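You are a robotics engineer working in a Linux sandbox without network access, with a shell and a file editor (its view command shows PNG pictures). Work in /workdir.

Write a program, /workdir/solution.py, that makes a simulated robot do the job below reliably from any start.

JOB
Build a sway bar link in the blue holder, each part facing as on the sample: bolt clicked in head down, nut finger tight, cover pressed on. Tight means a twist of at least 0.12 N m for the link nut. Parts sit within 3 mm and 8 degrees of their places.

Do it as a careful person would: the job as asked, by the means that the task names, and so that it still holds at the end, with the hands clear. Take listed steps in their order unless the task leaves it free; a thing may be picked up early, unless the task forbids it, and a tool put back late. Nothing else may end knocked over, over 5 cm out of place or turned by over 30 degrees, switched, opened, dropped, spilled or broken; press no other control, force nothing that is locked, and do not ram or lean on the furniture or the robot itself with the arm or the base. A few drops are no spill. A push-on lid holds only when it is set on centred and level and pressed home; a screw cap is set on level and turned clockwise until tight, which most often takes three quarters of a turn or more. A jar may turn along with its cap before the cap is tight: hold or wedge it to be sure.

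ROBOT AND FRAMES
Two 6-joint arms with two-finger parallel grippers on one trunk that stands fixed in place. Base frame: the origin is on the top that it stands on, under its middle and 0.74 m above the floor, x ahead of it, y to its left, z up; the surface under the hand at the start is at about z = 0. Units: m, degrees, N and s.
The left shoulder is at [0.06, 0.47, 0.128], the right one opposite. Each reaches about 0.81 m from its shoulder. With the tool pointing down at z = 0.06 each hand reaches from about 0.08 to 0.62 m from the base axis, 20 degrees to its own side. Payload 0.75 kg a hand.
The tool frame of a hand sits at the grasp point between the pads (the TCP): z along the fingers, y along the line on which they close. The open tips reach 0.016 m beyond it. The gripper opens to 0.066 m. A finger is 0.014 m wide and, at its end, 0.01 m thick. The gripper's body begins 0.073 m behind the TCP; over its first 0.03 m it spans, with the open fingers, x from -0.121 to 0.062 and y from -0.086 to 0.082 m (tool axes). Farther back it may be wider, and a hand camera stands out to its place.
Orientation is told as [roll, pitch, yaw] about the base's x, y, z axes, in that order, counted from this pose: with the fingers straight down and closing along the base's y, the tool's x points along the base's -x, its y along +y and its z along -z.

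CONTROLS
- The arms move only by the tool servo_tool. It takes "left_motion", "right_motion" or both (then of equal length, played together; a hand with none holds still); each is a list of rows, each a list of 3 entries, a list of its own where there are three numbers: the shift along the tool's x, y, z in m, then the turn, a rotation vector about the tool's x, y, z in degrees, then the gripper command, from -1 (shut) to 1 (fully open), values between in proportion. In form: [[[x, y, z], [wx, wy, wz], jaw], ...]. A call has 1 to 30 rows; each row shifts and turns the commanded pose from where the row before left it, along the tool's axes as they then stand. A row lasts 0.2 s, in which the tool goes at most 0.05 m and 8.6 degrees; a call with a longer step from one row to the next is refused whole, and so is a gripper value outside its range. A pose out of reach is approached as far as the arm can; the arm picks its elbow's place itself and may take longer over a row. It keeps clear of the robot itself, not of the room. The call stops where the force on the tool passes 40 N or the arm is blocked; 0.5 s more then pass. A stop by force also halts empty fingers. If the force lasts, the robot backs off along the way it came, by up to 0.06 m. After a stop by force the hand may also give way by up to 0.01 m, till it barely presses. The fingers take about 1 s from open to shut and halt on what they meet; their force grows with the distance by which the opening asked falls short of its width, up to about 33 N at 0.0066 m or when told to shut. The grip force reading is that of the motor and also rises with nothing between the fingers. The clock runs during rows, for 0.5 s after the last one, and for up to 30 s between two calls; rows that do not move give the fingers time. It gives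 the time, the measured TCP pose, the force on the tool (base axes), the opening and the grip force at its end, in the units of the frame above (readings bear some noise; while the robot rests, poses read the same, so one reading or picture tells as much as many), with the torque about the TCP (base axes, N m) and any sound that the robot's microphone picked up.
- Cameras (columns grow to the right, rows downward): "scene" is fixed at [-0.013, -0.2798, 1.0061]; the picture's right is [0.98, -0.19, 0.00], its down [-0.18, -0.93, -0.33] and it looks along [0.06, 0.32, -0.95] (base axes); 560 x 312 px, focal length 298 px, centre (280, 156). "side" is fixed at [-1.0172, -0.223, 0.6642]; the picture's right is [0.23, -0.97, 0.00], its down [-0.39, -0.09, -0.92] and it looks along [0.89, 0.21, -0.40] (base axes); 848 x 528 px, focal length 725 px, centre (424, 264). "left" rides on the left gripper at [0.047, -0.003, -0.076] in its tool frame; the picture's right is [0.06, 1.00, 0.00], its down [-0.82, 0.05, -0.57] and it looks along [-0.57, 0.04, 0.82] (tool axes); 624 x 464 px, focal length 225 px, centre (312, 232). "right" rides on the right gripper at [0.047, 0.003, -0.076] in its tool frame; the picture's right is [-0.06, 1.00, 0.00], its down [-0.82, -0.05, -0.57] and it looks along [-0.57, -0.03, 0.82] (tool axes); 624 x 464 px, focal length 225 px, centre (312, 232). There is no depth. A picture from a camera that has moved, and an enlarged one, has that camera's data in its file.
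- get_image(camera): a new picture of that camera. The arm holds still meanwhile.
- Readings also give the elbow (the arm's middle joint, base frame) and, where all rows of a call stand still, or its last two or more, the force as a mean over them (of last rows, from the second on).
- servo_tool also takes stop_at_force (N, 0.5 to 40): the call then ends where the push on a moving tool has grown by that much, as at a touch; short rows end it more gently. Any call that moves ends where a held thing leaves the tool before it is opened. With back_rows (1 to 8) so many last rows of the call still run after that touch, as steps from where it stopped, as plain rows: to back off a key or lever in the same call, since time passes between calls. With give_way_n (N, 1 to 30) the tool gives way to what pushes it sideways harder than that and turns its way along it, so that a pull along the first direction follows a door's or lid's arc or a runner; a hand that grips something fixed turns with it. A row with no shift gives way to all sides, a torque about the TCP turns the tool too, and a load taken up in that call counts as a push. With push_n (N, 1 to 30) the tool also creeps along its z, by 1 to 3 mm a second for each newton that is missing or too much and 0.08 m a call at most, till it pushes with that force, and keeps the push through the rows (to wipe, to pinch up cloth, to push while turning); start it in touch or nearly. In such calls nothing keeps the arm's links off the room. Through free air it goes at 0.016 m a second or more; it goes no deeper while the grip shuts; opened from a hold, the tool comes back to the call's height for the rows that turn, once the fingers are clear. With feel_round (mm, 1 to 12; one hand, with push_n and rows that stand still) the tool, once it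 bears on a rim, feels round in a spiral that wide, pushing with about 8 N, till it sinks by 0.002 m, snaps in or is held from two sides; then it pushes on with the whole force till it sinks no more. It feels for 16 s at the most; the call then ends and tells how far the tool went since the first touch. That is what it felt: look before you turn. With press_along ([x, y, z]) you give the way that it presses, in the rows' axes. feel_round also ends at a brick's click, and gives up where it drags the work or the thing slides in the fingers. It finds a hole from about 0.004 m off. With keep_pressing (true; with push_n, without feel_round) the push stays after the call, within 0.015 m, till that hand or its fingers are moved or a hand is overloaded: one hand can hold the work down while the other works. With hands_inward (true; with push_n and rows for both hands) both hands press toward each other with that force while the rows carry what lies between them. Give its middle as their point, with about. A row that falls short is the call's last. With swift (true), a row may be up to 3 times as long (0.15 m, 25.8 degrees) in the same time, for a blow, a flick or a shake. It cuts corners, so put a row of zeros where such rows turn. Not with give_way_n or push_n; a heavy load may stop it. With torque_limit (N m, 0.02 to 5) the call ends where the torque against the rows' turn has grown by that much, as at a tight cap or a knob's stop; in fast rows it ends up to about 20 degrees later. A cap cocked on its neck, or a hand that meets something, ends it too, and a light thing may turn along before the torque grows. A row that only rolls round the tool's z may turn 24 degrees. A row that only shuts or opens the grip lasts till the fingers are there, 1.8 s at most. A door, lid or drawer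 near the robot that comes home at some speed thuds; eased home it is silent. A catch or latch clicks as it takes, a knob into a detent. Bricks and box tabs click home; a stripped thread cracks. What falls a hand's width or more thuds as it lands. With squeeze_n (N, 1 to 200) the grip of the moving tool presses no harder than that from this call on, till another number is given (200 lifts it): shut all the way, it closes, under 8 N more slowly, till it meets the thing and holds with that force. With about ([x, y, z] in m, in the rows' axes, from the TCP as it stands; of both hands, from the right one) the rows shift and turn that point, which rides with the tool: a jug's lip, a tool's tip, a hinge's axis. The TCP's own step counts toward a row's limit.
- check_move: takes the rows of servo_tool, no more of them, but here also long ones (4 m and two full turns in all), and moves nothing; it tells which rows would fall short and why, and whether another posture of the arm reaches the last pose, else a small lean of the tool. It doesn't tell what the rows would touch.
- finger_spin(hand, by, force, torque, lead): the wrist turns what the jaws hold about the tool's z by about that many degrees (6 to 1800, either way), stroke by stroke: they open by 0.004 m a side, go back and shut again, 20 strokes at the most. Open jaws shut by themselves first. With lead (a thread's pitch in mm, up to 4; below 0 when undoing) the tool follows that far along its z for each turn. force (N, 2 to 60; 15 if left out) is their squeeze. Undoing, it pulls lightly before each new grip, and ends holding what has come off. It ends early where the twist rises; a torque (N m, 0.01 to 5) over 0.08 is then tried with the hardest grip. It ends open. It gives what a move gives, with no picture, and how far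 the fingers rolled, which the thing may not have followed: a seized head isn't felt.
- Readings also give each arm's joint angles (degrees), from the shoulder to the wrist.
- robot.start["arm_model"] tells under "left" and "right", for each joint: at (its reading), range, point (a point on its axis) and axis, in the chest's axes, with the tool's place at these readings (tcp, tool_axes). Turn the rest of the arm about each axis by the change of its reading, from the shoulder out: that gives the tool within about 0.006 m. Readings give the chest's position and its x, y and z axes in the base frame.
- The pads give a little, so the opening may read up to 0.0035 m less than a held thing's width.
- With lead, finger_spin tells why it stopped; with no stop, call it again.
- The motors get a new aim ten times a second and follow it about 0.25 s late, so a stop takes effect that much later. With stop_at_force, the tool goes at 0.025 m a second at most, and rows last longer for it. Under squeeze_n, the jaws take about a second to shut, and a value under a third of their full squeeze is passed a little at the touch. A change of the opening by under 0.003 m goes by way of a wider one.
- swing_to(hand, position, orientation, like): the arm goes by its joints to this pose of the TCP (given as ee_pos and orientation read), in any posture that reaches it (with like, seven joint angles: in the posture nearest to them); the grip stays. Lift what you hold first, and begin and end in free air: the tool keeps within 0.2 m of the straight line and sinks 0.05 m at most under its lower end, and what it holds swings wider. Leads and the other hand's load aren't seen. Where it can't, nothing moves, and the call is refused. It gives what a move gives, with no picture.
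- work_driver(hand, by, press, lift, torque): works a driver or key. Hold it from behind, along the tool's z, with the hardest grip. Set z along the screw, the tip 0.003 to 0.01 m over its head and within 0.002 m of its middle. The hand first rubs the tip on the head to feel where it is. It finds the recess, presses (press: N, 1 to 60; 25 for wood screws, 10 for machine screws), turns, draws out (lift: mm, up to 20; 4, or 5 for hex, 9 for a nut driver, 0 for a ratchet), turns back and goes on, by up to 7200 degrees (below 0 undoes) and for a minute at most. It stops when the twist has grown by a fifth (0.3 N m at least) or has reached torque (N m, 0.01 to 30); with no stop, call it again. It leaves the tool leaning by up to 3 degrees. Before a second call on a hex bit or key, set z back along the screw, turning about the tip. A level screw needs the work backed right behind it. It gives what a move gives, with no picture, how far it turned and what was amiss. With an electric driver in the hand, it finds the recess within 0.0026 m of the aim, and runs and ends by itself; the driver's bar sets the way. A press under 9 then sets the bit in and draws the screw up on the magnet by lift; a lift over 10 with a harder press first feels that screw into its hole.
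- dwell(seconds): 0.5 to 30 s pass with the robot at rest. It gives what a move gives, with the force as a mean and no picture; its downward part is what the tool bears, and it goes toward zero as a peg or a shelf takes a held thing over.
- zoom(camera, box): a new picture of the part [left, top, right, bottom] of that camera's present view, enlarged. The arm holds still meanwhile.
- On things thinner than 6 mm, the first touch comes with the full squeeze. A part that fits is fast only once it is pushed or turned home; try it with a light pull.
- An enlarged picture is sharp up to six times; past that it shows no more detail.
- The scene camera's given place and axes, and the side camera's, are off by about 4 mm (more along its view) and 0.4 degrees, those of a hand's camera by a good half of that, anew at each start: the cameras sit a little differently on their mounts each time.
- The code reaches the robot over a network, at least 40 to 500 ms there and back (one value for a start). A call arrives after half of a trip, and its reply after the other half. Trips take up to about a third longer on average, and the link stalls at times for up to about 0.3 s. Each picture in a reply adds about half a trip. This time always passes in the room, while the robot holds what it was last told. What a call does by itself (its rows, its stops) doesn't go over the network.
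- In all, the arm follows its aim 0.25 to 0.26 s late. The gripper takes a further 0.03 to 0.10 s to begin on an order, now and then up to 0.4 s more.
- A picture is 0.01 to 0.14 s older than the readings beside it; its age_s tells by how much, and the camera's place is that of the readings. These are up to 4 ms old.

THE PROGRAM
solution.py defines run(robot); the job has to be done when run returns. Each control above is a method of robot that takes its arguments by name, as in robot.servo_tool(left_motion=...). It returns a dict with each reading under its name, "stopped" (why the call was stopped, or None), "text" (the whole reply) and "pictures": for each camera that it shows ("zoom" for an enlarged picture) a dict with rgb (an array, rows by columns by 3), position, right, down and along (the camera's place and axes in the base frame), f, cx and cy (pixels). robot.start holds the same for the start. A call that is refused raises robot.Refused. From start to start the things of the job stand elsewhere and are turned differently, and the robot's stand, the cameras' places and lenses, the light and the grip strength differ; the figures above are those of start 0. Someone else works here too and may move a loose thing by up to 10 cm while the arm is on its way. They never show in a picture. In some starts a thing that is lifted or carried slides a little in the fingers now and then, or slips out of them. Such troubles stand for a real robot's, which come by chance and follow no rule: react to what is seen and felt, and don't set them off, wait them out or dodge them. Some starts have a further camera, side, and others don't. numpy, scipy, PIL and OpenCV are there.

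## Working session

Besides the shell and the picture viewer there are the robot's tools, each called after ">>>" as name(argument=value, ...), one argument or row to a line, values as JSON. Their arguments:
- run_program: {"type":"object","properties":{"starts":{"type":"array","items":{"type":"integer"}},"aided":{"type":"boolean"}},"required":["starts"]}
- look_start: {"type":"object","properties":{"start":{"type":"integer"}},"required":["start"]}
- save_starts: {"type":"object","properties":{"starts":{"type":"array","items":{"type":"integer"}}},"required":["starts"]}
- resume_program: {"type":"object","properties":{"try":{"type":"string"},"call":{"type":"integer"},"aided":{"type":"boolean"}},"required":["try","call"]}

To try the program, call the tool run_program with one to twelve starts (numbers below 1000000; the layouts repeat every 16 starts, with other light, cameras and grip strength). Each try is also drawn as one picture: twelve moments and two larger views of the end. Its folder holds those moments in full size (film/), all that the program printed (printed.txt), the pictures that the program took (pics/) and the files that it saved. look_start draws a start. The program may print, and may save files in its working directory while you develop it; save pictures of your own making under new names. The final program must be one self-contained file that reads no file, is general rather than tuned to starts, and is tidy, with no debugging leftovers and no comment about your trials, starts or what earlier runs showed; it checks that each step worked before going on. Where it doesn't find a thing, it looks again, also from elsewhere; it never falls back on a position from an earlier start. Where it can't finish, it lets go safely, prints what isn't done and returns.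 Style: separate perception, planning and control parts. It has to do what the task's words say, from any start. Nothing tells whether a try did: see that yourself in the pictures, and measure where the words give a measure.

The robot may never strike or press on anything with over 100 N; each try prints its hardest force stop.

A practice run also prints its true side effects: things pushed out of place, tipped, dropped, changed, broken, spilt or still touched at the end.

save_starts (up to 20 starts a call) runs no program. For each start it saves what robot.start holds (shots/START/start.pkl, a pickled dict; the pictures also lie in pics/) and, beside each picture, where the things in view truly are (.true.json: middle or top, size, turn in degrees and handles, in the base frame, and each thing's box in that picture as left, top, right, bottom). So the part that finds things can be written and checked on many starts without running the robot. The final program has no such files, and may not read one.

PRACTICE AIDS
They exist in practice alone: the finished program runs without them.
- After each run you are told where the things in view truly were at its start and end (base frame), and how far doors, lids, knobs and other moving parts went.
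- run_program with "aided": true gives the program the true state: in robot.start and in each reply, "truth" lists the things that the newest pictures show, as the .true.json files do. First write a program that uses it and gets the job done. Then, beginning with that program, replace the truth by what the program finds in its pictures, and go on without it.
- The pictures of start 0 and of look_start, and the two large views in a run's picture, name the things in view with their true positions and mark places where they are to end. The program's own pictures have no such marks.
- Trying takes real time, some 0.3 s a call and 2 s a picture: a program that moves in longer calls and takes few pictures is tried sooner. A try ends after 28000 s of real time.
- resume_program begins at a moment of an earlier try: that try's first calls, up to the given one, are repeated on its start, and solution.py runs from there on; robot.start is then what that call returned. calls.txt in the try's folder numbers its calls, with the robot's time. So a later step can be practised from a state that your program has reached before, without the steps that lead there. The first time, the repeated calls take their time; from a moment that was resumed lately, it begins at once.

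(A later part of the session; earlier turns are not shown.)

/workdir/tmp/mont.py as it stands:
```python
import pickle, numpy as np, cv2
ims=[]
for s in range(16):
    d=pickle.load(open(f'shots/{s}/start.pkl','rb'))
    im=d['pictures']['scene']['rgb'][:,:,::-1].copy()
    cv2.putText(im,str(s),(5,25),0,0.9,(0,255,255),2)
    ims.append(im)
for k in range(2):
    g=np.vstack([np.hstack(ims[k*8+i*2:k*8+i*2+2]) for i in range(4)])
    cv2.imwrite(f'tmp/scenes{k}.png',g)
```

View /workdir/tmp/a.png

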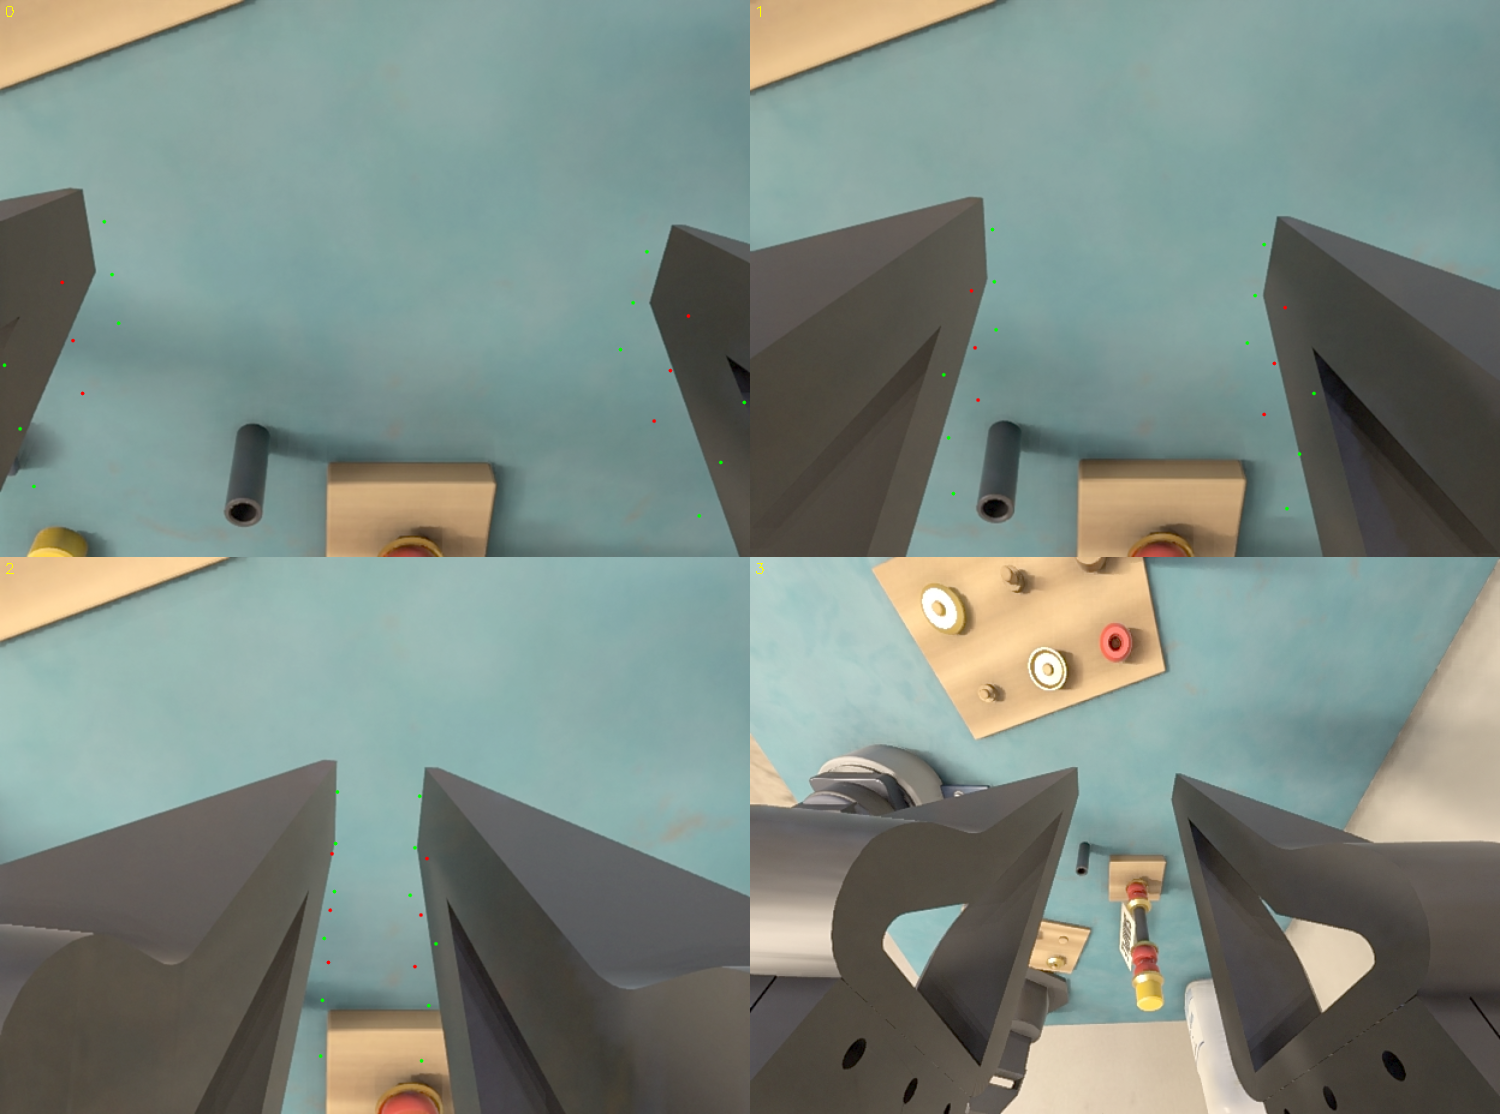

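```bash
cd /workdir; ls; ls dev src runs; cat src/a_geom.py
```

```text
dev
pics
runs
shots
solution.py
src
start0
tmp
dev:
an1.py
ba.pkl
ba.py
cal.pkl
cal2.pkl
g1.py
g2.py
g3.py
g4.py
g5.py
g6.py
g7.py
g8.py
kin.py
mk.sh
mont.py
vl.py
x1.py
x2.py
xlib.py

runs:
002_start0
003_start0
004_start0
004_start13
004_start7
005_start0
005_start7

src:
a_geom.py
b_shapes.py
c_fit.py
d_models.py
import numpy as np
import cv2
from scipy.spatial.transform import Rotation

MM = 0.001
DEG = np.pi / 180
UP = np.array([0.0, 0.0, 1.0])


# ======================================================================
# Geometry
# ======================================================================

def norm(v):
    return float(np.linalg.norm(v))


def unit(v):
    return np.asarray(v, float) / max(norm(v), 1e-12)


def flat(v):
    return np.array([v[0], v[1], 0.0])


def heading(angle):
    return np.array([np.cos(angle), np.sin(angle), 0.0])


def wrap(angle, period=2 * np.pi):
    return (angle + period / 2) % period - period / 2


def angle_between(a, b):
    return float(np.arccos(np.clip(unit(a) @ unit(b), -1, 1)))


def rot(vector):
    return cv2.Rodrigues(np.asarray(vector, float))[0]


def rotvec(matrix):
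    return Rotation.from_matrix(matrix).as_rotvec()


def rot_y(a):
    c, s = np.cos(a), np.sin(a)
    return np.array([[c, 0, s], [0, 1, 0], [-s, 0, c]])


def rot_z(a):
    c, s = np.cos(a), np.sin(a)
    return np.array([[c, -s, 0], [s, c, 0], [0, 0, 1]])


def turn_onto(a, b):
    """The shortest rotation that takes direction a to direction b."""
    axis = np.cross(a, b)
    if norm(axis) < 1e-9:
        axis = np.cross(a, [1, 0, 0] if abs(unit(a)[0]) < 0.9 else [0, 1, 0])
    return rot(unit(axis) * angle_between(a, b))


class Pose:
    """A rigid transform; a * b chains two, and calling one maps points."""

    def __init__(self, R=None, p=(0, 0, 0)):
        self.R = np.eye(3) if R is None else np.array(R, float)
        self.p = np.array(p, float)

    def __mul__(self, other):
        return Pose(self.R @ other.R, self.R @ other.p + self.p)

    def __call__(self, points):
        return np.asarray(points, float) @ self.R.T + self.p

    @property
    def inv(self):
        return Pose(self.R.T, -self.R.T @ self.p)

    @property
    def axis(self):
        return self.R[:, 2]

    @property
    def yaw(self):
        return float(np.arctan2(self.R[1, 0], self.R[0, 0]))

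    def moved(self, shift):
        return Pose(self.R, self.p + shift)

    def nudged(self, step):
        return Pose(rot(step[3:]) @ self.R, self.p + step[:3])

    def minus(self, other):
        """The step with which other.nudged gives this pose."""
        return np.r_[self.p - other.p, rotvec(self.R @ other.R.T)]

    def toward(self, other, share):
        return self.nudged(share * other.minus(self))


def pose_along(axis, point):
    return Pose(turn_onto(UP, axis), point)
```

```bash
cd /workdir; cat src/b_shapes.py src/c_fit.py src/d_models.py
```

```text
# ======================================================================
# Perception: solid models of the things, and their edges as seen from an eye
# ======================================================================

class Lathe:
    """A solid of revolution about z from a counter-clockwise (r, z) outline in mm."""

    CELL = 0.1 * MM

    def __init__(self, outline, at=(0, 0), crease=24 * DEG):
        self.outline = np.array(outline, float) * MM
        self.at = np.r_[at, 0.0] * MM
        side = np.roll(self.outline, -1, axis=0) - self.outline
        self.length = np.linalg.norm(side, axis=1)
        self.normal = np.c_[side[:, 1], -side[:, 0]] / self.length[:, None]
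        self.sharp = (self.normal * np.roll(self.normal, 1, axis=0)).sum(1) < np.cos(crease)
        self.low = self.outline[:, 1].min()
        cells = np.round((self.outline - [0, self.low]) / self.CELL).astype(np.int32) + [0, 4]
        solid = np.zeros(cells.max(0)[::-1] + 5, np.uint8)
        cv2.fillPoly(solid, [cells], 1)
        self.solid = cv2.erode(solid, np.ones((3, 3))).astype(bool)

    def inside(self, points):
        q = points - self.at
        i = np.clip((q[..., 2] - self.low) / self.CELL + 4.5, 0, self.solid.shape[0] - 1).astype(int)
        j = np.minimum(np.hypot(q[..., 0], q[..., 1]) / self.CELL + 0.5, self.solid.shape[1] - 1).astype(int)
        return self.solid[i, j]

    def edges(self, eye, step):
        eye = eye - self.at
        reach, bearing = np.hypot(eye[0], eye[1]), np.arctan2(eye[1], eye[0])
        points, tangents = [], []
        for k, (r, z) in enumerate(self.outline):
            if r > 0:
                a = bearing + np.linspace(0, 2 * np.pi, max(12, int(2 * np.pi * r / step)), endpoint=False)
                front = [nr * (reach * np.cos(a - bearing) - r) + nz * (eye[2] - z) > 0
                         for nr, nz in (self.normal[k - 1], self.normal[k])]
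                a = a[(front[0] | front[1]) if self.sharp[k] else (front[0] != front[1])]
                points.append(np.c_[r * np.cos(a), r * np.sin(a), np.full(len(a), z)])
                tangents.append(np.c_[-np.sin(a), np.cos(a), 0 * a])
            nr, nz = self.normal[k]
            grazing = (nr * r + nz * (z - eye[2])) / (nr * reach) if nr * reach > 1e-9 else 2
            if abs(grazing) < 1:
                n = max(1, int(self.length[k] / step))
                side = self.outline[(k + 1) % len(self.outline)] - (r, z)
                rz = (r, z) + np.outer((np.arange(n) + 0.5) / n, side)
                for a in (bearing - np.arccos(grazing), bearing + np.arccos(grazing)):
                    points.append(np.outer(rz[:, 0], heading(a)) + np.outer(rz[:, 1], UP))
                    tangents.append(np.tile(unit(side[0] * heading(a) + side[1] * UP), (n, 1)))
        return np.vstack(points) + self.at, np.vstack(tangents)


class Prism:
    """A convex solid between a counter-clockwise polygon at one height and the same or another one above, in mm."""

    def __init__(self, polygon, low, high, top=None, skin=0.12 * MM):
        below = np.c_[polygon, np.full(len(polygon), low)] * MM
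        above = np.c_[polygon if top is None else top, np.full(len(polygon), high)] * MM
        sides = np.cross(np.roll(below, -1, axis=0) - below, above - below)
        self.normal = np.vstack([sides / np.linalg.norm(sides, axis=1)[:, None], -UP, UP])
        self.offset = (self.normal * np.vstack([below, below[0], above[0]])).sum(1) - skin
        self.lines = list(zip(below, above))
        for ring in (below, above):
            self.lines += list(zip(ring, np.roll(ring, -1, axis=0)))

    def inside(self, points):
        return (points @ self.normal.T < self.offset).all(-1)

    def edges(self, eye, step):
        points, tangents = [], []
        for a, b in self.lines:
            n = max(1, int(norm(b - a) / step))
            points.append(a + np.outer((np.arange(n) + 0.5) / n, b - a))
            tangents.append(np.tile(unit(b - a), (n, 1)))
        return np.vstack(points), np.vstack(tangents)


class Shape:
    """Solids, less pockets, in the thing's own frame."""

    MARCH = np.r_[0.3:3:0.3, 3:30:0.7, 30:60:2.0, 60:200:6] * MM

    def __init__(self, solids, pockets=()):
        self.solids, self.pockets = list(solids), list(pockets)
        points = np.vstack([s.edges(np.array([1.0, 0.3, 1.0]), 3 * MM)[0] for s in self.solids])
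        self.low, self.high = points.min(0), points.max(0)
        self.size = norm(self.high - self.low)

    def inside(self, points):
        filled = np.any([s.inside(points) for s in self.solids], axis=0)
        for pocket in self.pockets:
            filled &= ~pocket.inside(points)
        return filled

    def hides(self, points, eye, march=None):
        """Which of the points this shape hides from the eye."""
        march = self.MARCH[self.MARCH < self.size] if march is None else march
        way = eye - points
        way /= np.linalg.norm(way, axis=1)[:, None]
        return self.inside(points[:, None] + march[:, None] * way[:, None]).any(1)

    def edges(self, eye, step):
        found = [s.edges(eye, step) for s in self.solids + self.pockets]
        points, tangents = (np.vstack(x) for x in zip(*found))
        seen = ~self.hides(points, eye)
        return points[seen], tangents[seen]


def hexagon(across_flats, at=(0, 0), turn=30 * DEG):
    return [heading(turn + k * 60 * DEG)[:2] * across_flats / np.sqrt(3) + at for k in range(6)]


def rectangle(width, length):
    return [(x * width / 2, y * length / 2) for x, y in ((1, -1), (1, 1), (-1, 1), (-1, -1))]


def post(radius, low, high, at=(0, 0)):
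    return Lathe([(0, low), (radius, low), (radius, high), (0, high)], at)


# ======================================================================
# Perception: pictures, and fitting a model's edges to them
# ======================================================================

class View:
    """A picture with its lens and the pose that its camera is believed to have."""

    def __init__(self, picture):
        self.rgb = np.ascontiguousarray(picture["rgb"])
        self.f = float(picture["f"])
        self.centre = np.array([picture["cx"], picture["cy"]], float)
        self.size = np.array(self.rgb.shape[1::-1])
        axes = np.array([picture["right"], picture["down"], picture["along"]], float).T
        self.told = Pose(Rotation.from_matrix(axes).as_matrix(), picture["position"])
        self.pose = self.told
        self.blind = np.zeros(self.rgb.shape[:2], bool)
        self.tone = np.sqrt(self.rgb.astype(np.float32) + 6)
        self.blurred = {}

    def pixels(self, points):
        q = self.pose.inv(points)
        return self.centre + self.f * q[..., :2] / np.maximum(q[..., 2:], 1e-3)

    def ray(self, pixel):
        pixel = np.asarray(pixel, float)
        return np.concatenate([(pixel - self.centre) / self.f, np.ones_like(pixel[..., :1])], -1) @ self.pose.R.T

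    def at_height(self, pixel, z):
        way = self.ray(pixel)
        return self.pose.p + way * (z - self.pose.p[2]) / way[..., 2:]

    def pixel_size(self, point):
        return max(self.pose.inv(point)[2], 0.02) / self.f

    def shows(self, points, margin=2):
        uv = self.pixels(points)
        ok = (uv > margin).all(-1) & (uv < self.size - margin).all(-1)
        ij = np.clip(uv, 0, self.size - 1).astype(int)
        return ok & ~self.blind[ij[..., 1], ij[..., 0]]

    def sample(self, uv, blur):
        if blur not in self.blurred:
            self.blurred[blur] = cv2.GaussianBlur(self.tone, (0, 0), blur)
        uv = (uv - 0.5).astype(np.float32)
        return cv2.remap(self.blurred[blur], uv[..., 0], uv[..., 1], cv2.INTER_LINEAR,
                         borderMode=cv2.BORDER_REPLICATE)


class Fit:
    """A fitted pose in the base frame, the share of edges that were found, and how firm it is."""

    def __init__(self, pose, score=0.0, information=None, count=0):
        self.pose, self.score, self.count = pose, score, count
        self.information = np.zeros((6, 6)) if information is None else information


def spread(shift, tilt, spin=None, axis=UP):
    """The information matrix of a pose that is known to so many m and radians."""
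    information = np.zeros((6, 6))
    information[:3, :3] = np.diag(1 / np.broadcast_to(shift, 3) ** 2)
    along = np.outer(axis, axis)
    information[3:, 3:] = (np.eye(3) - along) / tilt ** 2 + along / (spin or tilt) ** 2
    return information


def visible_edges(view, shape, pose, hiders=(), spacing=5):
    """Points on the edges that the view shows of a shape, with their pixels and normals there."""
    step = spacing * view.pixel_size(pose((shape.low + shape.high) / 2))
    points, tangents = shape.edges(pose.inv(view.pose.p), min(step, shape.size / 25))
    points, tangents = pose(points), tangents @ pose.R.T
    keep = view.shows(points)
    for hider in hiders:
        keep &= ~hider(points, view.pose.p)
    points, tangents = points[keep], tangents[keep]
    uv = view.pixels(points)
    along = view.pixels(points + 1e-4 * tangents) - uv
    along /= np.maximum(np.linalg.norm(along, axis=1), 1e-9)[:, None]
    return points, uv, np.c_[-along[:, 1], along[:, 0]]


def hidden_by(shape, pose):
    """A test of which points a shape at a pose hides from an eye."""
    def test(points, eye):
        if len(points) == 0:
            return np.zeros(0, bool)
        local, eye = pose.inv(points), pose.inv(eye)
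        way = eye - local
        way /= np.linalg.norm(way, axis=1)[:, None]
        nearest = (((shape.low + shape.high) / 2 - local) * way).sum(1)
        march = nearest[:, None] + np.linspace(-0.5, 0.5, 60) * shape.size
        return (shape.inside(local[:, None] + march[..., None] * way[:, None]) & (march > 0.3 * MM)).any(1)
    return test


def edge_strength(view, uv, normals, reach, stride=1.0):
    """How strongly the picture changes across each edge point, at offsets along its normal."""
    offsets = np.arange(-reach - 1, reach + 2) * stride
    line = uv[:, None] + offsets[:, None] * normals[:, None]
    side = 1.5 * np.c_[normals[:, 1], -normals[:, 0]][:, None]
    blur = 0.7 if stride < 1.5 else 1.5
    middle, left, right = (view.sample(line + k * side, blur) for k in (0, -1, 1))
    profile = (middle + left + right) / 3
    across = np.linalg.norm(profile[:, 2:] - profile[:, :-2], axis=2) / 2
    along = np.linalg.norm(left - right, axis=2)[:, 1:-1] / 3 * stride
    return offsets[1:-1], np.maximum(across - 0.7 * along, 0)


def find_edges(view, uv, normals, scatter):
    """For each edge point the offset of the likeliest edge along its normal, and a weight of 0 to 1."""
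    stride = max(1.0, scatter / 5)
    offsets, strength = edge_strength(view, uv, normals, int(2.5 * scatter / stride) + 2, stride)
    before, here, after = strength[:, :-2], strength[:, 1:-1], strength[:, 2:]
    peak = (here >= before) & (here > after)
    clear = np.maximum(here - 0.5 * np.median(strength, axis=1)[:, None], 0)
    worth = peak * clear / (clear + EDGE_CONTRAST)
    best = (worth * np.exp(-0.5 * (offsets[1:-1] / (1.3 * scatter)) ** 2)).argmax(1)
    rows = np.arange(len(uv))
    a, b, c = before[rows, best], here[rows, best], after[rows, best]
    fine = np.clip(0.5 * (a - c) / np.minimum(a - 2 * b + c, -1e-6), -0.5, 0.5)
    return offsets[1:-1][best] + fine * stride, worth[rows, best]


EDGE_CONTRAST = 0.2


def edge_jacobian(view, points, normals, origin):
    """Pixels by which edge points move along their normals for a step of the pose about origin."""
    q = view.pose.inv(points)
    slope = np.c_[normals, -(normals * q[:, :2]).sum(1) / q[:, 2]] * view.f / q[:, 2:]
    slope = slope @ view.pose.R.T
    return np.c_[slope, np.cross(points - origin, slope)]


def fit_edges(view, shape, pose, prior, scatters=(6, 4, 2.5, 1.5, 1.2), hiders=(), anchor=None):
    """Refine a pose until the shape's edges lie on the picture's; prior ties it to the anchor."""
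    anchor = anchor or pose
    information, score, points = np.zeros((6, 6)), 0.0, []
    for scatter in scatters:
        points, uv, normals = visible_edges(view, shape, pose, hiders)
        if len(points) < 12:
            return Fit(pose)
        found, worth = find_edges(view, uv, normals, scatter)
        jacobian = edge_jacobian(view, points, normals, pose.p)
        drift, step = pose.minus(anchor), np.zeros(6)
        noise = max(0.35, 0.25 * scatter) ** 2 * max(1.0, len(points) / 30)
        for _ in range(6):
            miss = found - jacobian @ step
            weight = worth / (1 + (miss / (0.6 * scatter)) ** 2) ** 2
            information = jacobian.T @ (jacobian * weight[:, None]) / noise
            step = np.linalg.solve(information + prior, jacobian.T @ (weight * found) / noise - prior @ drift)
        pose = pose.nudged(step)
        score = float(np.mean(worth * np.exp(-0.5 * (found - jacobian @ step) ** 2)))
    return Fit(pose, score, information, len(points))


def slide_to_edges(view, shape, pose, reach, hiders=(), keep=3):
    """The best places for a shape when it is slid across the picture by up to reach (m)."""
    points, uv, normals = visible_edges(view, shape, pose, hiders, spacing=7)
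    if len(points) < 12:
        return [pose]
    middle = points.mean(0)
    scale = view.pixel_size(middle)
    shrink = float(np.clip(shape.size / scale / 130, 1, 4))
    small = cv2.resize(view.tone, None, fx=1 / shrink, fy=1 / shrink, interpolation=cv2.INTER_AREA)
    small = cv2.GaussianBlur(small, (0, 0), 0.7)
    gx, gy = (cv2.Sobel(small, cv2.CV_32F, *d) / 8 for d in ((1, 0), (0, 1)))
    span = int(reach / scale / shrink) + 1
    total = np.zeros((2 * span + 1, 2 * span + 1), np.float32)
    sector = np.round(np.arctan2(normals[:, 1], normals[:, 0]) / (np.pi / 8)).astype(int) % 8
    for k in np.unique(sector):
        c, s = np.cos(k * np.pi / 8), np.sin(k * np.pi / 8)
        across = np.linalg.norm(gx * c + gy * s, axis=2) - np.linalg.norm(gy * c - gx * s, axis=2)
        across = np.maximum(across, 0)
        layer = cv2.GaussianBlur(across / (across + 1.5 * EDGE_CONTRAST), (0, 0), 1.0)
        layer = np.pad(layer.astype(np.float32), span + 1)
        for u, v in (uv[sector == k] / shrink).astype(int) + 1:
            total += layer[v:v + 2 * span + 1, u:u + 2 * span + 1]
    peaks = np.argwhere(total == cv2.dilate(total, np.ones((5, 5))))
    peaks = peaks[np.argsort(-total[peaks[:, 0], peaks[:, 1]])][:keep]
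    return [pose.moved(view.pose.R[:, :2] @ (peak[::-1] - span) * shrink * scale) for peak in peaks]


def locate(view, shape, pose, prior, reach, hiders=(), keep=3):
    """Search within reach of a pose and return the best fit."""
    fits = [fit_edges(view, shape, start, prior, hiders=hiders)
            for start in slide_to_edges(view, shape, pose, reach, hiders, keep)]
    return max(fits, key=lambda fit: fit.score * np.sqrt(fit.count))


# ======================================================================
# Perception: the things of the job (sizes in mm, z along each part's axis)
# ======================================================================

def bore(radius, low, high):
    pocket = post(radius, low, high)
    pocket.solid = cv2.dilate(pocket.solid.astype(np.uint8), np.ones((5, 5))).astype(bool)
    return pocket


def peg(at, top):
    return Lathe([(0, 9), (7.5, 9), (7.5, 19), (4, 19), (4, top), (0, top)], at)


WASHER = Shape([Lathe([(5.25, -3.5), (12.1, -3.5), (16, 0.45), (16, 3.3), (14.78, 3.3), (11.83, -1.7),
                       (5.25, -1.7)])])
BUSHING = Shape([Lathe([(6.37, -10), (10.2, -10), (12.73, -6), (13.5, -2.6), (13.5, 4.1), (12.7, 5.5),
                        (8.63, 5.5), (8.63, 9.5), (8.2, 10), (6.1, 10), (5.4, 8), (5.4, -8)], crease=48 * DEG)])
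SPACER = Shape([Lathe([(5.1, -27.5), (7.5, -27.5), (7.5, 27.5), (5.1, 27.5)])])
COVER = Shape([Lathe([(10.5, -8.5), (12.5, -8.5), (12.5, 6.9), (11.05, 8.3), (0, 8.3), (0, 6), (10.5, 6)])])
NUT = Shape([Prism(hexagon(17), -4, 4)], [bore(5.4, -4, 4)])
BOLT = Shape([Prism(hexagon(16), -82, -75.6), Lathe([(0, -75.6), (5, -75.6), (5, 81), (4, 82), (0, 82)])])
HOLDER = Shape([Prism(rectangle(70, 110), 0, 8), post(12, 8, 29)]
               + [post(7, 8, 9.3, (0, y)) for y in (-42.3, 42.3)]
               + [Prism(hexagon(10, (0, y), 0), 9.3, 14) for y in (-42.3, 42.3)],
               [Prism(hexagon(17.1, turn=0), 23, 29, skin=-0.05 * MM)])
BOARD = Shape([Prism(rectangle(140, 210), 0, 9)])
BOLT_BOARD = Shape(BOARD.solids + [Lathe([(10, 9), (14, 9), (14, 34), (10, 34)], (-30, 65)),
                                   peg((-30, 0), 33), peg((35, -65), 25)])
NUT_BOARD = Shape(BOARD.solids + [peg((-30, 0), 25), post(8, 9, 11.5, (35, -65))])
```

```bash
cd /workdir/dev; cat kin.py xlib.py mk.sh mont.py vl.py
```

```text
import numpy as np
from scipy.spatial.transform import Rotation as Rot
R0=np.diag([-1.,1,-1])
def Rof(o): return Rot.from_euler('xyz',o,degrees=True).as_matrix()@R0
def ofR(R): return Rot.from_matrix(R@R0).as_euler('xyz',degrees=True)
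def Rz(a): c,s=np.cos(a),np.sin(a); return np.array([[c,-s,0],[s,c,0],[0,0,1]])
def Ry(a): c,s=np.cos(a),np.sin(a); return np.array([[c,0,s],[0,1,0],[-s,0,c]])
def Rx(a): c,s=np.cos(a),np.sin(a); return np.array([[1,0,0],[0,c,-s],[0,s,c]])
SH={'left':np.array([0.06,0.47,0.128]),'right':np.array([0.06,-0.47,0.128])}
SG={'left':np.array([-1,1,1,-1,1,-1.]),'right':np.ones(6)}
L1=np.hypot(0.3,0.05955);A1=np.arctan2(0.05955,0.3);L2=0.3;L3=0.1997
def qread(h,r): return np.radians(np.array(r[h+'_joint angles'])[[0,1,3,4,5,6]])*SG[h]
def fk(h,q):
    Ra=Rz(q[0]);e=SH[h]+Ra@Ry(q[1]+A1)[:,2]*L1
    Rf=Ra@Ry(q[1]+q[2]);w=e+Rf[:,2]*L2
    R=Rf@Rz(q[3])@Ry(q[4])@Rz(q[5])
    return w+R[:,2]*L3,R
def ik(h,p,R,q0=None):
    w=p-R[:,2]*L3-SH[h]
    az=np.arctan2(w[1],w[0]);r=np.hypot(w[0],w[1]);d=np.hypot(r,w[2])
    c=(d*d-L1*L1-L2*L2)/(2*L1*L2)
    if abs(c)>1: return None
    b=np.arccos(c)
    a=np.arctan2(r,w[2])-np.arctan2(L2*np.sin(b),L1+L2*np.cos(b))
    q1=a-A1;q2=b+A1
    M=(Rz(az)@Ry(q1+q2)).T@R
    q4=np.arccos(np.clip(M[2,2],-1,1));q3=np.arctan2(M[1,2],M[0,2]);q5=np.arctan2(M[2,1],-M[2,0])
    q=np.array([az,q1,q2,q3,q4,q5])
    if q0 is not None:
        q2_=np.array([az,q1,q2,q3+np.pi,-q4,q5+np.pi]);q2_=(q2_+np.pi)%(2*np.pi)-np.pi
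        if np.abs(q2_-q0).sum()<np.abs(q-q0).sum(): q=q2_
    return q
import time,pickle,os
class Log:
    def __init__(s,robot): s.r=robot;s.L=[];s.start=robot.start;s.Refused=robot.Refused;s.n=0;s.tag=None
    def __getattr__(s,n):
        def f(**k):
            t=time.time()
            r=getattr(s.r,n)(**k);s.n+=1
            e={kk:v for kk,v in r.items() if kk!='pictures'}
            e['cams']={c:{kk:v for kk,v in p.items() if kk!='rgb'} for c,p in r.get('pictures',{}).items()}
            for c,p in r.get('pictures',{}).items():
                import cv2
                cv2.imwrite('im_%04d.png'%s.n,p['rgb'][:,:,::-1])
            s.L.append(dict(n=s.n,fn=n,args=k,r=e,wall=time.time()-t,t0=t,tag=s.tag))
            return r
        return f
    def save(s): pickle.dump(s.L,open('log.pkl','wb'))
class A:
    def __init__(s,robot,h):
        s.r=robot;s.h=h;s.last=robot.start
        s.p=np.array(s.last[h+'_ee_pos']);s.R=Rof(s.last[h+'_orientation']);s.j=1
    def meas(s): return np.array(s.last[s.h+'_ee_pos']),Rof(s.last[s.h+'_orientation'])
    def go(s,p,o=None,hold=0,step=0.04,j=None,**k):
        if j is not None: s.j=j
        p=np.array(p,float);R=s.R if o is None else (Rof(o) if np.size(o)==3 else o)
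        w=Rot.from_matrix(s.R.T@R).as_rotvec()
        n=int(max(1,np.ceil(np.linalg.norm(p-s.p)/step),np.ceil(np.degrees(np.linalg.norm(w))/8)))
        rows=[];Rc=s.R
        for i in range(n):
            rows.append([(Rc.T@(p-s.p)/n).tolist(),np.degrees(w/n).tolist(),s.j]);Rc=Rc@Rot.from_rotvec(w/n).as_matrix()
        rows+=[[[0,0,0],[0,0,0],s.j]]*hold
        r=s.r.servo_tool(**{s.h+'_motion':rows},**k)
        s.p=p;s.R=R;s.last=r
        s.r.L[-1]['cmd']=(s.h,p,R)
        if r['stopped']: print('stopped',r['stopped'])
        return r
    def goq(s,q,**k): return s.go(*fk(s.h,q),**k)
    def swing(s,p,o):
        r=s.r.swing_to(hand=s.h,position=list(map(float,p)),orientation=list(map(float,o)));s.p=np.array(p,float);s.R=Rof(o);s.last=r
        s.r.L[-1]['cmd']=(s.h,s.p,s.R)
        return r
def run(robot):
    L=Log(robot)
    try: main(L)
    finally: L.save()
#!/bin/bash
cd /workdir/dev; cat kin.py xlib.py $@ > ../solution.py
import sys,cv2,numpy as np
def mont(files,out,cols=3,w=520,labels=None):
    ims=[]
    for i,f in enumerate(files):
        im=cv2.imread(f) if isinstance(f,str) else f
        im=cv2.resize(im,(w,int(w*im.shape[0]/im.shape[1])),interpolation=cv2.INTER_AREA)
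        cv2.putText(im,labels[i] if labels else (f.split('/')[-1][:-4] if isinstance(f,str) else str(i)),(4,16),0,0.5,(0,255,255),1);ims.append(im)
    H=max(i.shape[0] for i in ims);ims=[np.pad(i,((0,H-i.shape[0]),(0,0),(0,0))) for i in ims]
    while len(ims)%cols: ims.append(np.zeros_like(ims[0]))
    cv2.imwrite(out,np.vstack([np.hstack(ims[i:i+cols]) for i in range(0,len(ims),cols)]))
if __name__=='__main__': mont(sys.argv[3:],'/workdir/tmp/a.png',int(sys.argv[1]),int(sys.argv[2]))
import pickle,glob,sys,json,time
exec(''.join(open('/workdir/src/'+f).read() for f in ['a_geom.py','b_shapes.py','c_fit.py','d_models.py']))
from mont import mont
np.set_printoptions(precision=2,suppress=True,linewidth=200)
_L={}
def log(run):
    if run not in _L: _L[run]={e['n']:e for e in pickle.load(open(f'/workdir/runs/{run}/log.pkl','rb'))}
    return _L[run]
def view(run,n):
    c=dict(list(log(run)[n]['r']['cams'].values())[0]);c['rgb']=cv2.imread(f'/workdir/runs/{run}/im_{n:04d}.png')[:,:,::-1]
    return View(c)
def draw(v,items,k=2,crop=True,hiders=()):
    im=cv2.resize(v.rgb[:,:,::-1],None,fx=k,fy=k,interpolation=cv2.INTER_CUBIC);U=[]
    for sh,po in items:
        P,uv,n=visible_edges(v,sh,po,hiders);U.append(uv)
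        for u in uv: cv2.circle(im,tuple(int(round((x*k-0.5)*16)) for x in u),14,(0,255,0),-1,cv2.LINE_AA,4)
    if crop and len(np.vstack(U)):
        U=np.vstack(U)*k;c=(U.min(0)+U.max(0))/2;r=max((U.max(0)-U.min(0)).max()*0.58,30)
        im=cv2.getRectSubPix(im,(int(2*r),int(2*r)),tuple(map(float,c)))
    return im
def shapefit(make,x0,obs,free,prior=None,sc=(5,3,2,1.5,1.2,1.2)):
    """obs: list of [view,pose]; make(dict)->Shape"""
    x=dict(x0)
    for s in sc:
        sh=make(x);Js=[];n=len(free);rows=[]
        for i,o in enumerate(obs):
            v,po=o[:2];P,uv,nr=visible_edges(v,sh,po,spacing=3);f,w=find_edges(v,uv,nr,s)
            J=np.zeros((len(P),n+6*len(obs)));J[:,n+6*i:n+6*i+6]=edge_jacobian(v,P,nr,po.p)
            for j,k in enumerate(free):
                y=dict(x);y[k]+=0.02;P2,uv2,n2=visible_edges(v,make(y),po,spacing=3)
                from scipy.spatial import cKDTree
                d,ix=cKDTree(np.c_[P2,n2*0.002]).query(np.c_[P,nr*0.002])
                dd=((uv2[ix]-uv)*(nr+n2[ix])/2).sum(1)/0.02;dd[d>0.0006]=0;dd[np.abs(dd)>2*v.f/v.pose.inv(po.p)[2]*MM]=0;J[:,j]=dd
            rows.append((J,f,w))
        J,f,w=(np.concatenate(z) for z in zip(*rows));st=np.zeros(J.shape[1])
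        pr=np.diag(np.r_[np.ones(n)*3,np.tile([1e3,1e3,1e3,100,100,100],len(obs))])
        for _ in range(8):
            W=w/(1+((f-J@st)/(0.6*s))**2)**2;H=J.T@(J*W[:,None])+pr;st=np.linalg.solve(H,J.T@(W*f))
        for j,k in enumerate(free): x[k]+=st[j]
        for i,o in enumerate(obs): o[1]=o[1].nudged(st[n+6*i:n+6*i+6])
    sd=np.sqrt(np.diag(np.linalg.inv(H)))[:n]
    print({k:(round(float(x[k]),2),round(float(s),2)) for k,s in zip(free,sd)},'score',np.mean(w*np.exp(-0.5*(f-J@st)**2)))
    return x
def heat(v,po,rmax,z0,z1,st=0.1,rmin=3):
    a=np.linspace(0,2*np.pi,90,endpoint=False);rs=np.arange(rmin,rmax,st);zs=np.arange(z0,z1,st)
    b=cv2.GaussianBlur(v.tone,(0,0),0.8);gx,gy=(cv2.Sobel(b,cv2.CV_32F,*d)/8 for d in ((1,0),(0,1)));g=np.sqrt((gx**2+gy**2).sum(2));g=(g/(g+0.3)).astype(np.float32)
    H=[]
    for z in zs:
        P=np.stack([rs[:,None]*np.cos(a),rs[:,None]*np.sin(a),np.full((len(rs),len(a)),z)],-1)*MM
        uv=(v.pixels(po(P))-0.5).astype(np.float32);H.append(cv2.remap(g,uv[...,0],uv[...,1],cv2.INTER_LINEAR).mean(1))
    H=np.array(H);pk=np.argwhere(H==cv2.dilate(H,np.ones((9,7))));pk=pk[np.argsort(-H[pk[:,0],pk[:,1]])][:10]
    return H,[(round(float(rs[j]),2),round(float(zs[i]),2),round(float(H[i,j]),2)) for i,j in pk]
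def pv(run,n):
    c=json.load(open(f'/workdir/runs/{run}/pics/{n}.json'));c['rgb']=cv2.imread(f'/workdir/runs/{run}/pics/{n}.png')[:,:,::-1];return View(c)
def truth(s):
    T={}
    for f in glob.glob(f'/workdir/shots/{s%16}/pics/*.true.json'):
        for t in json.load(open(f))['things']: T[(t['name'],tuple(t['centre']))]=t
    return list(T.values())
```

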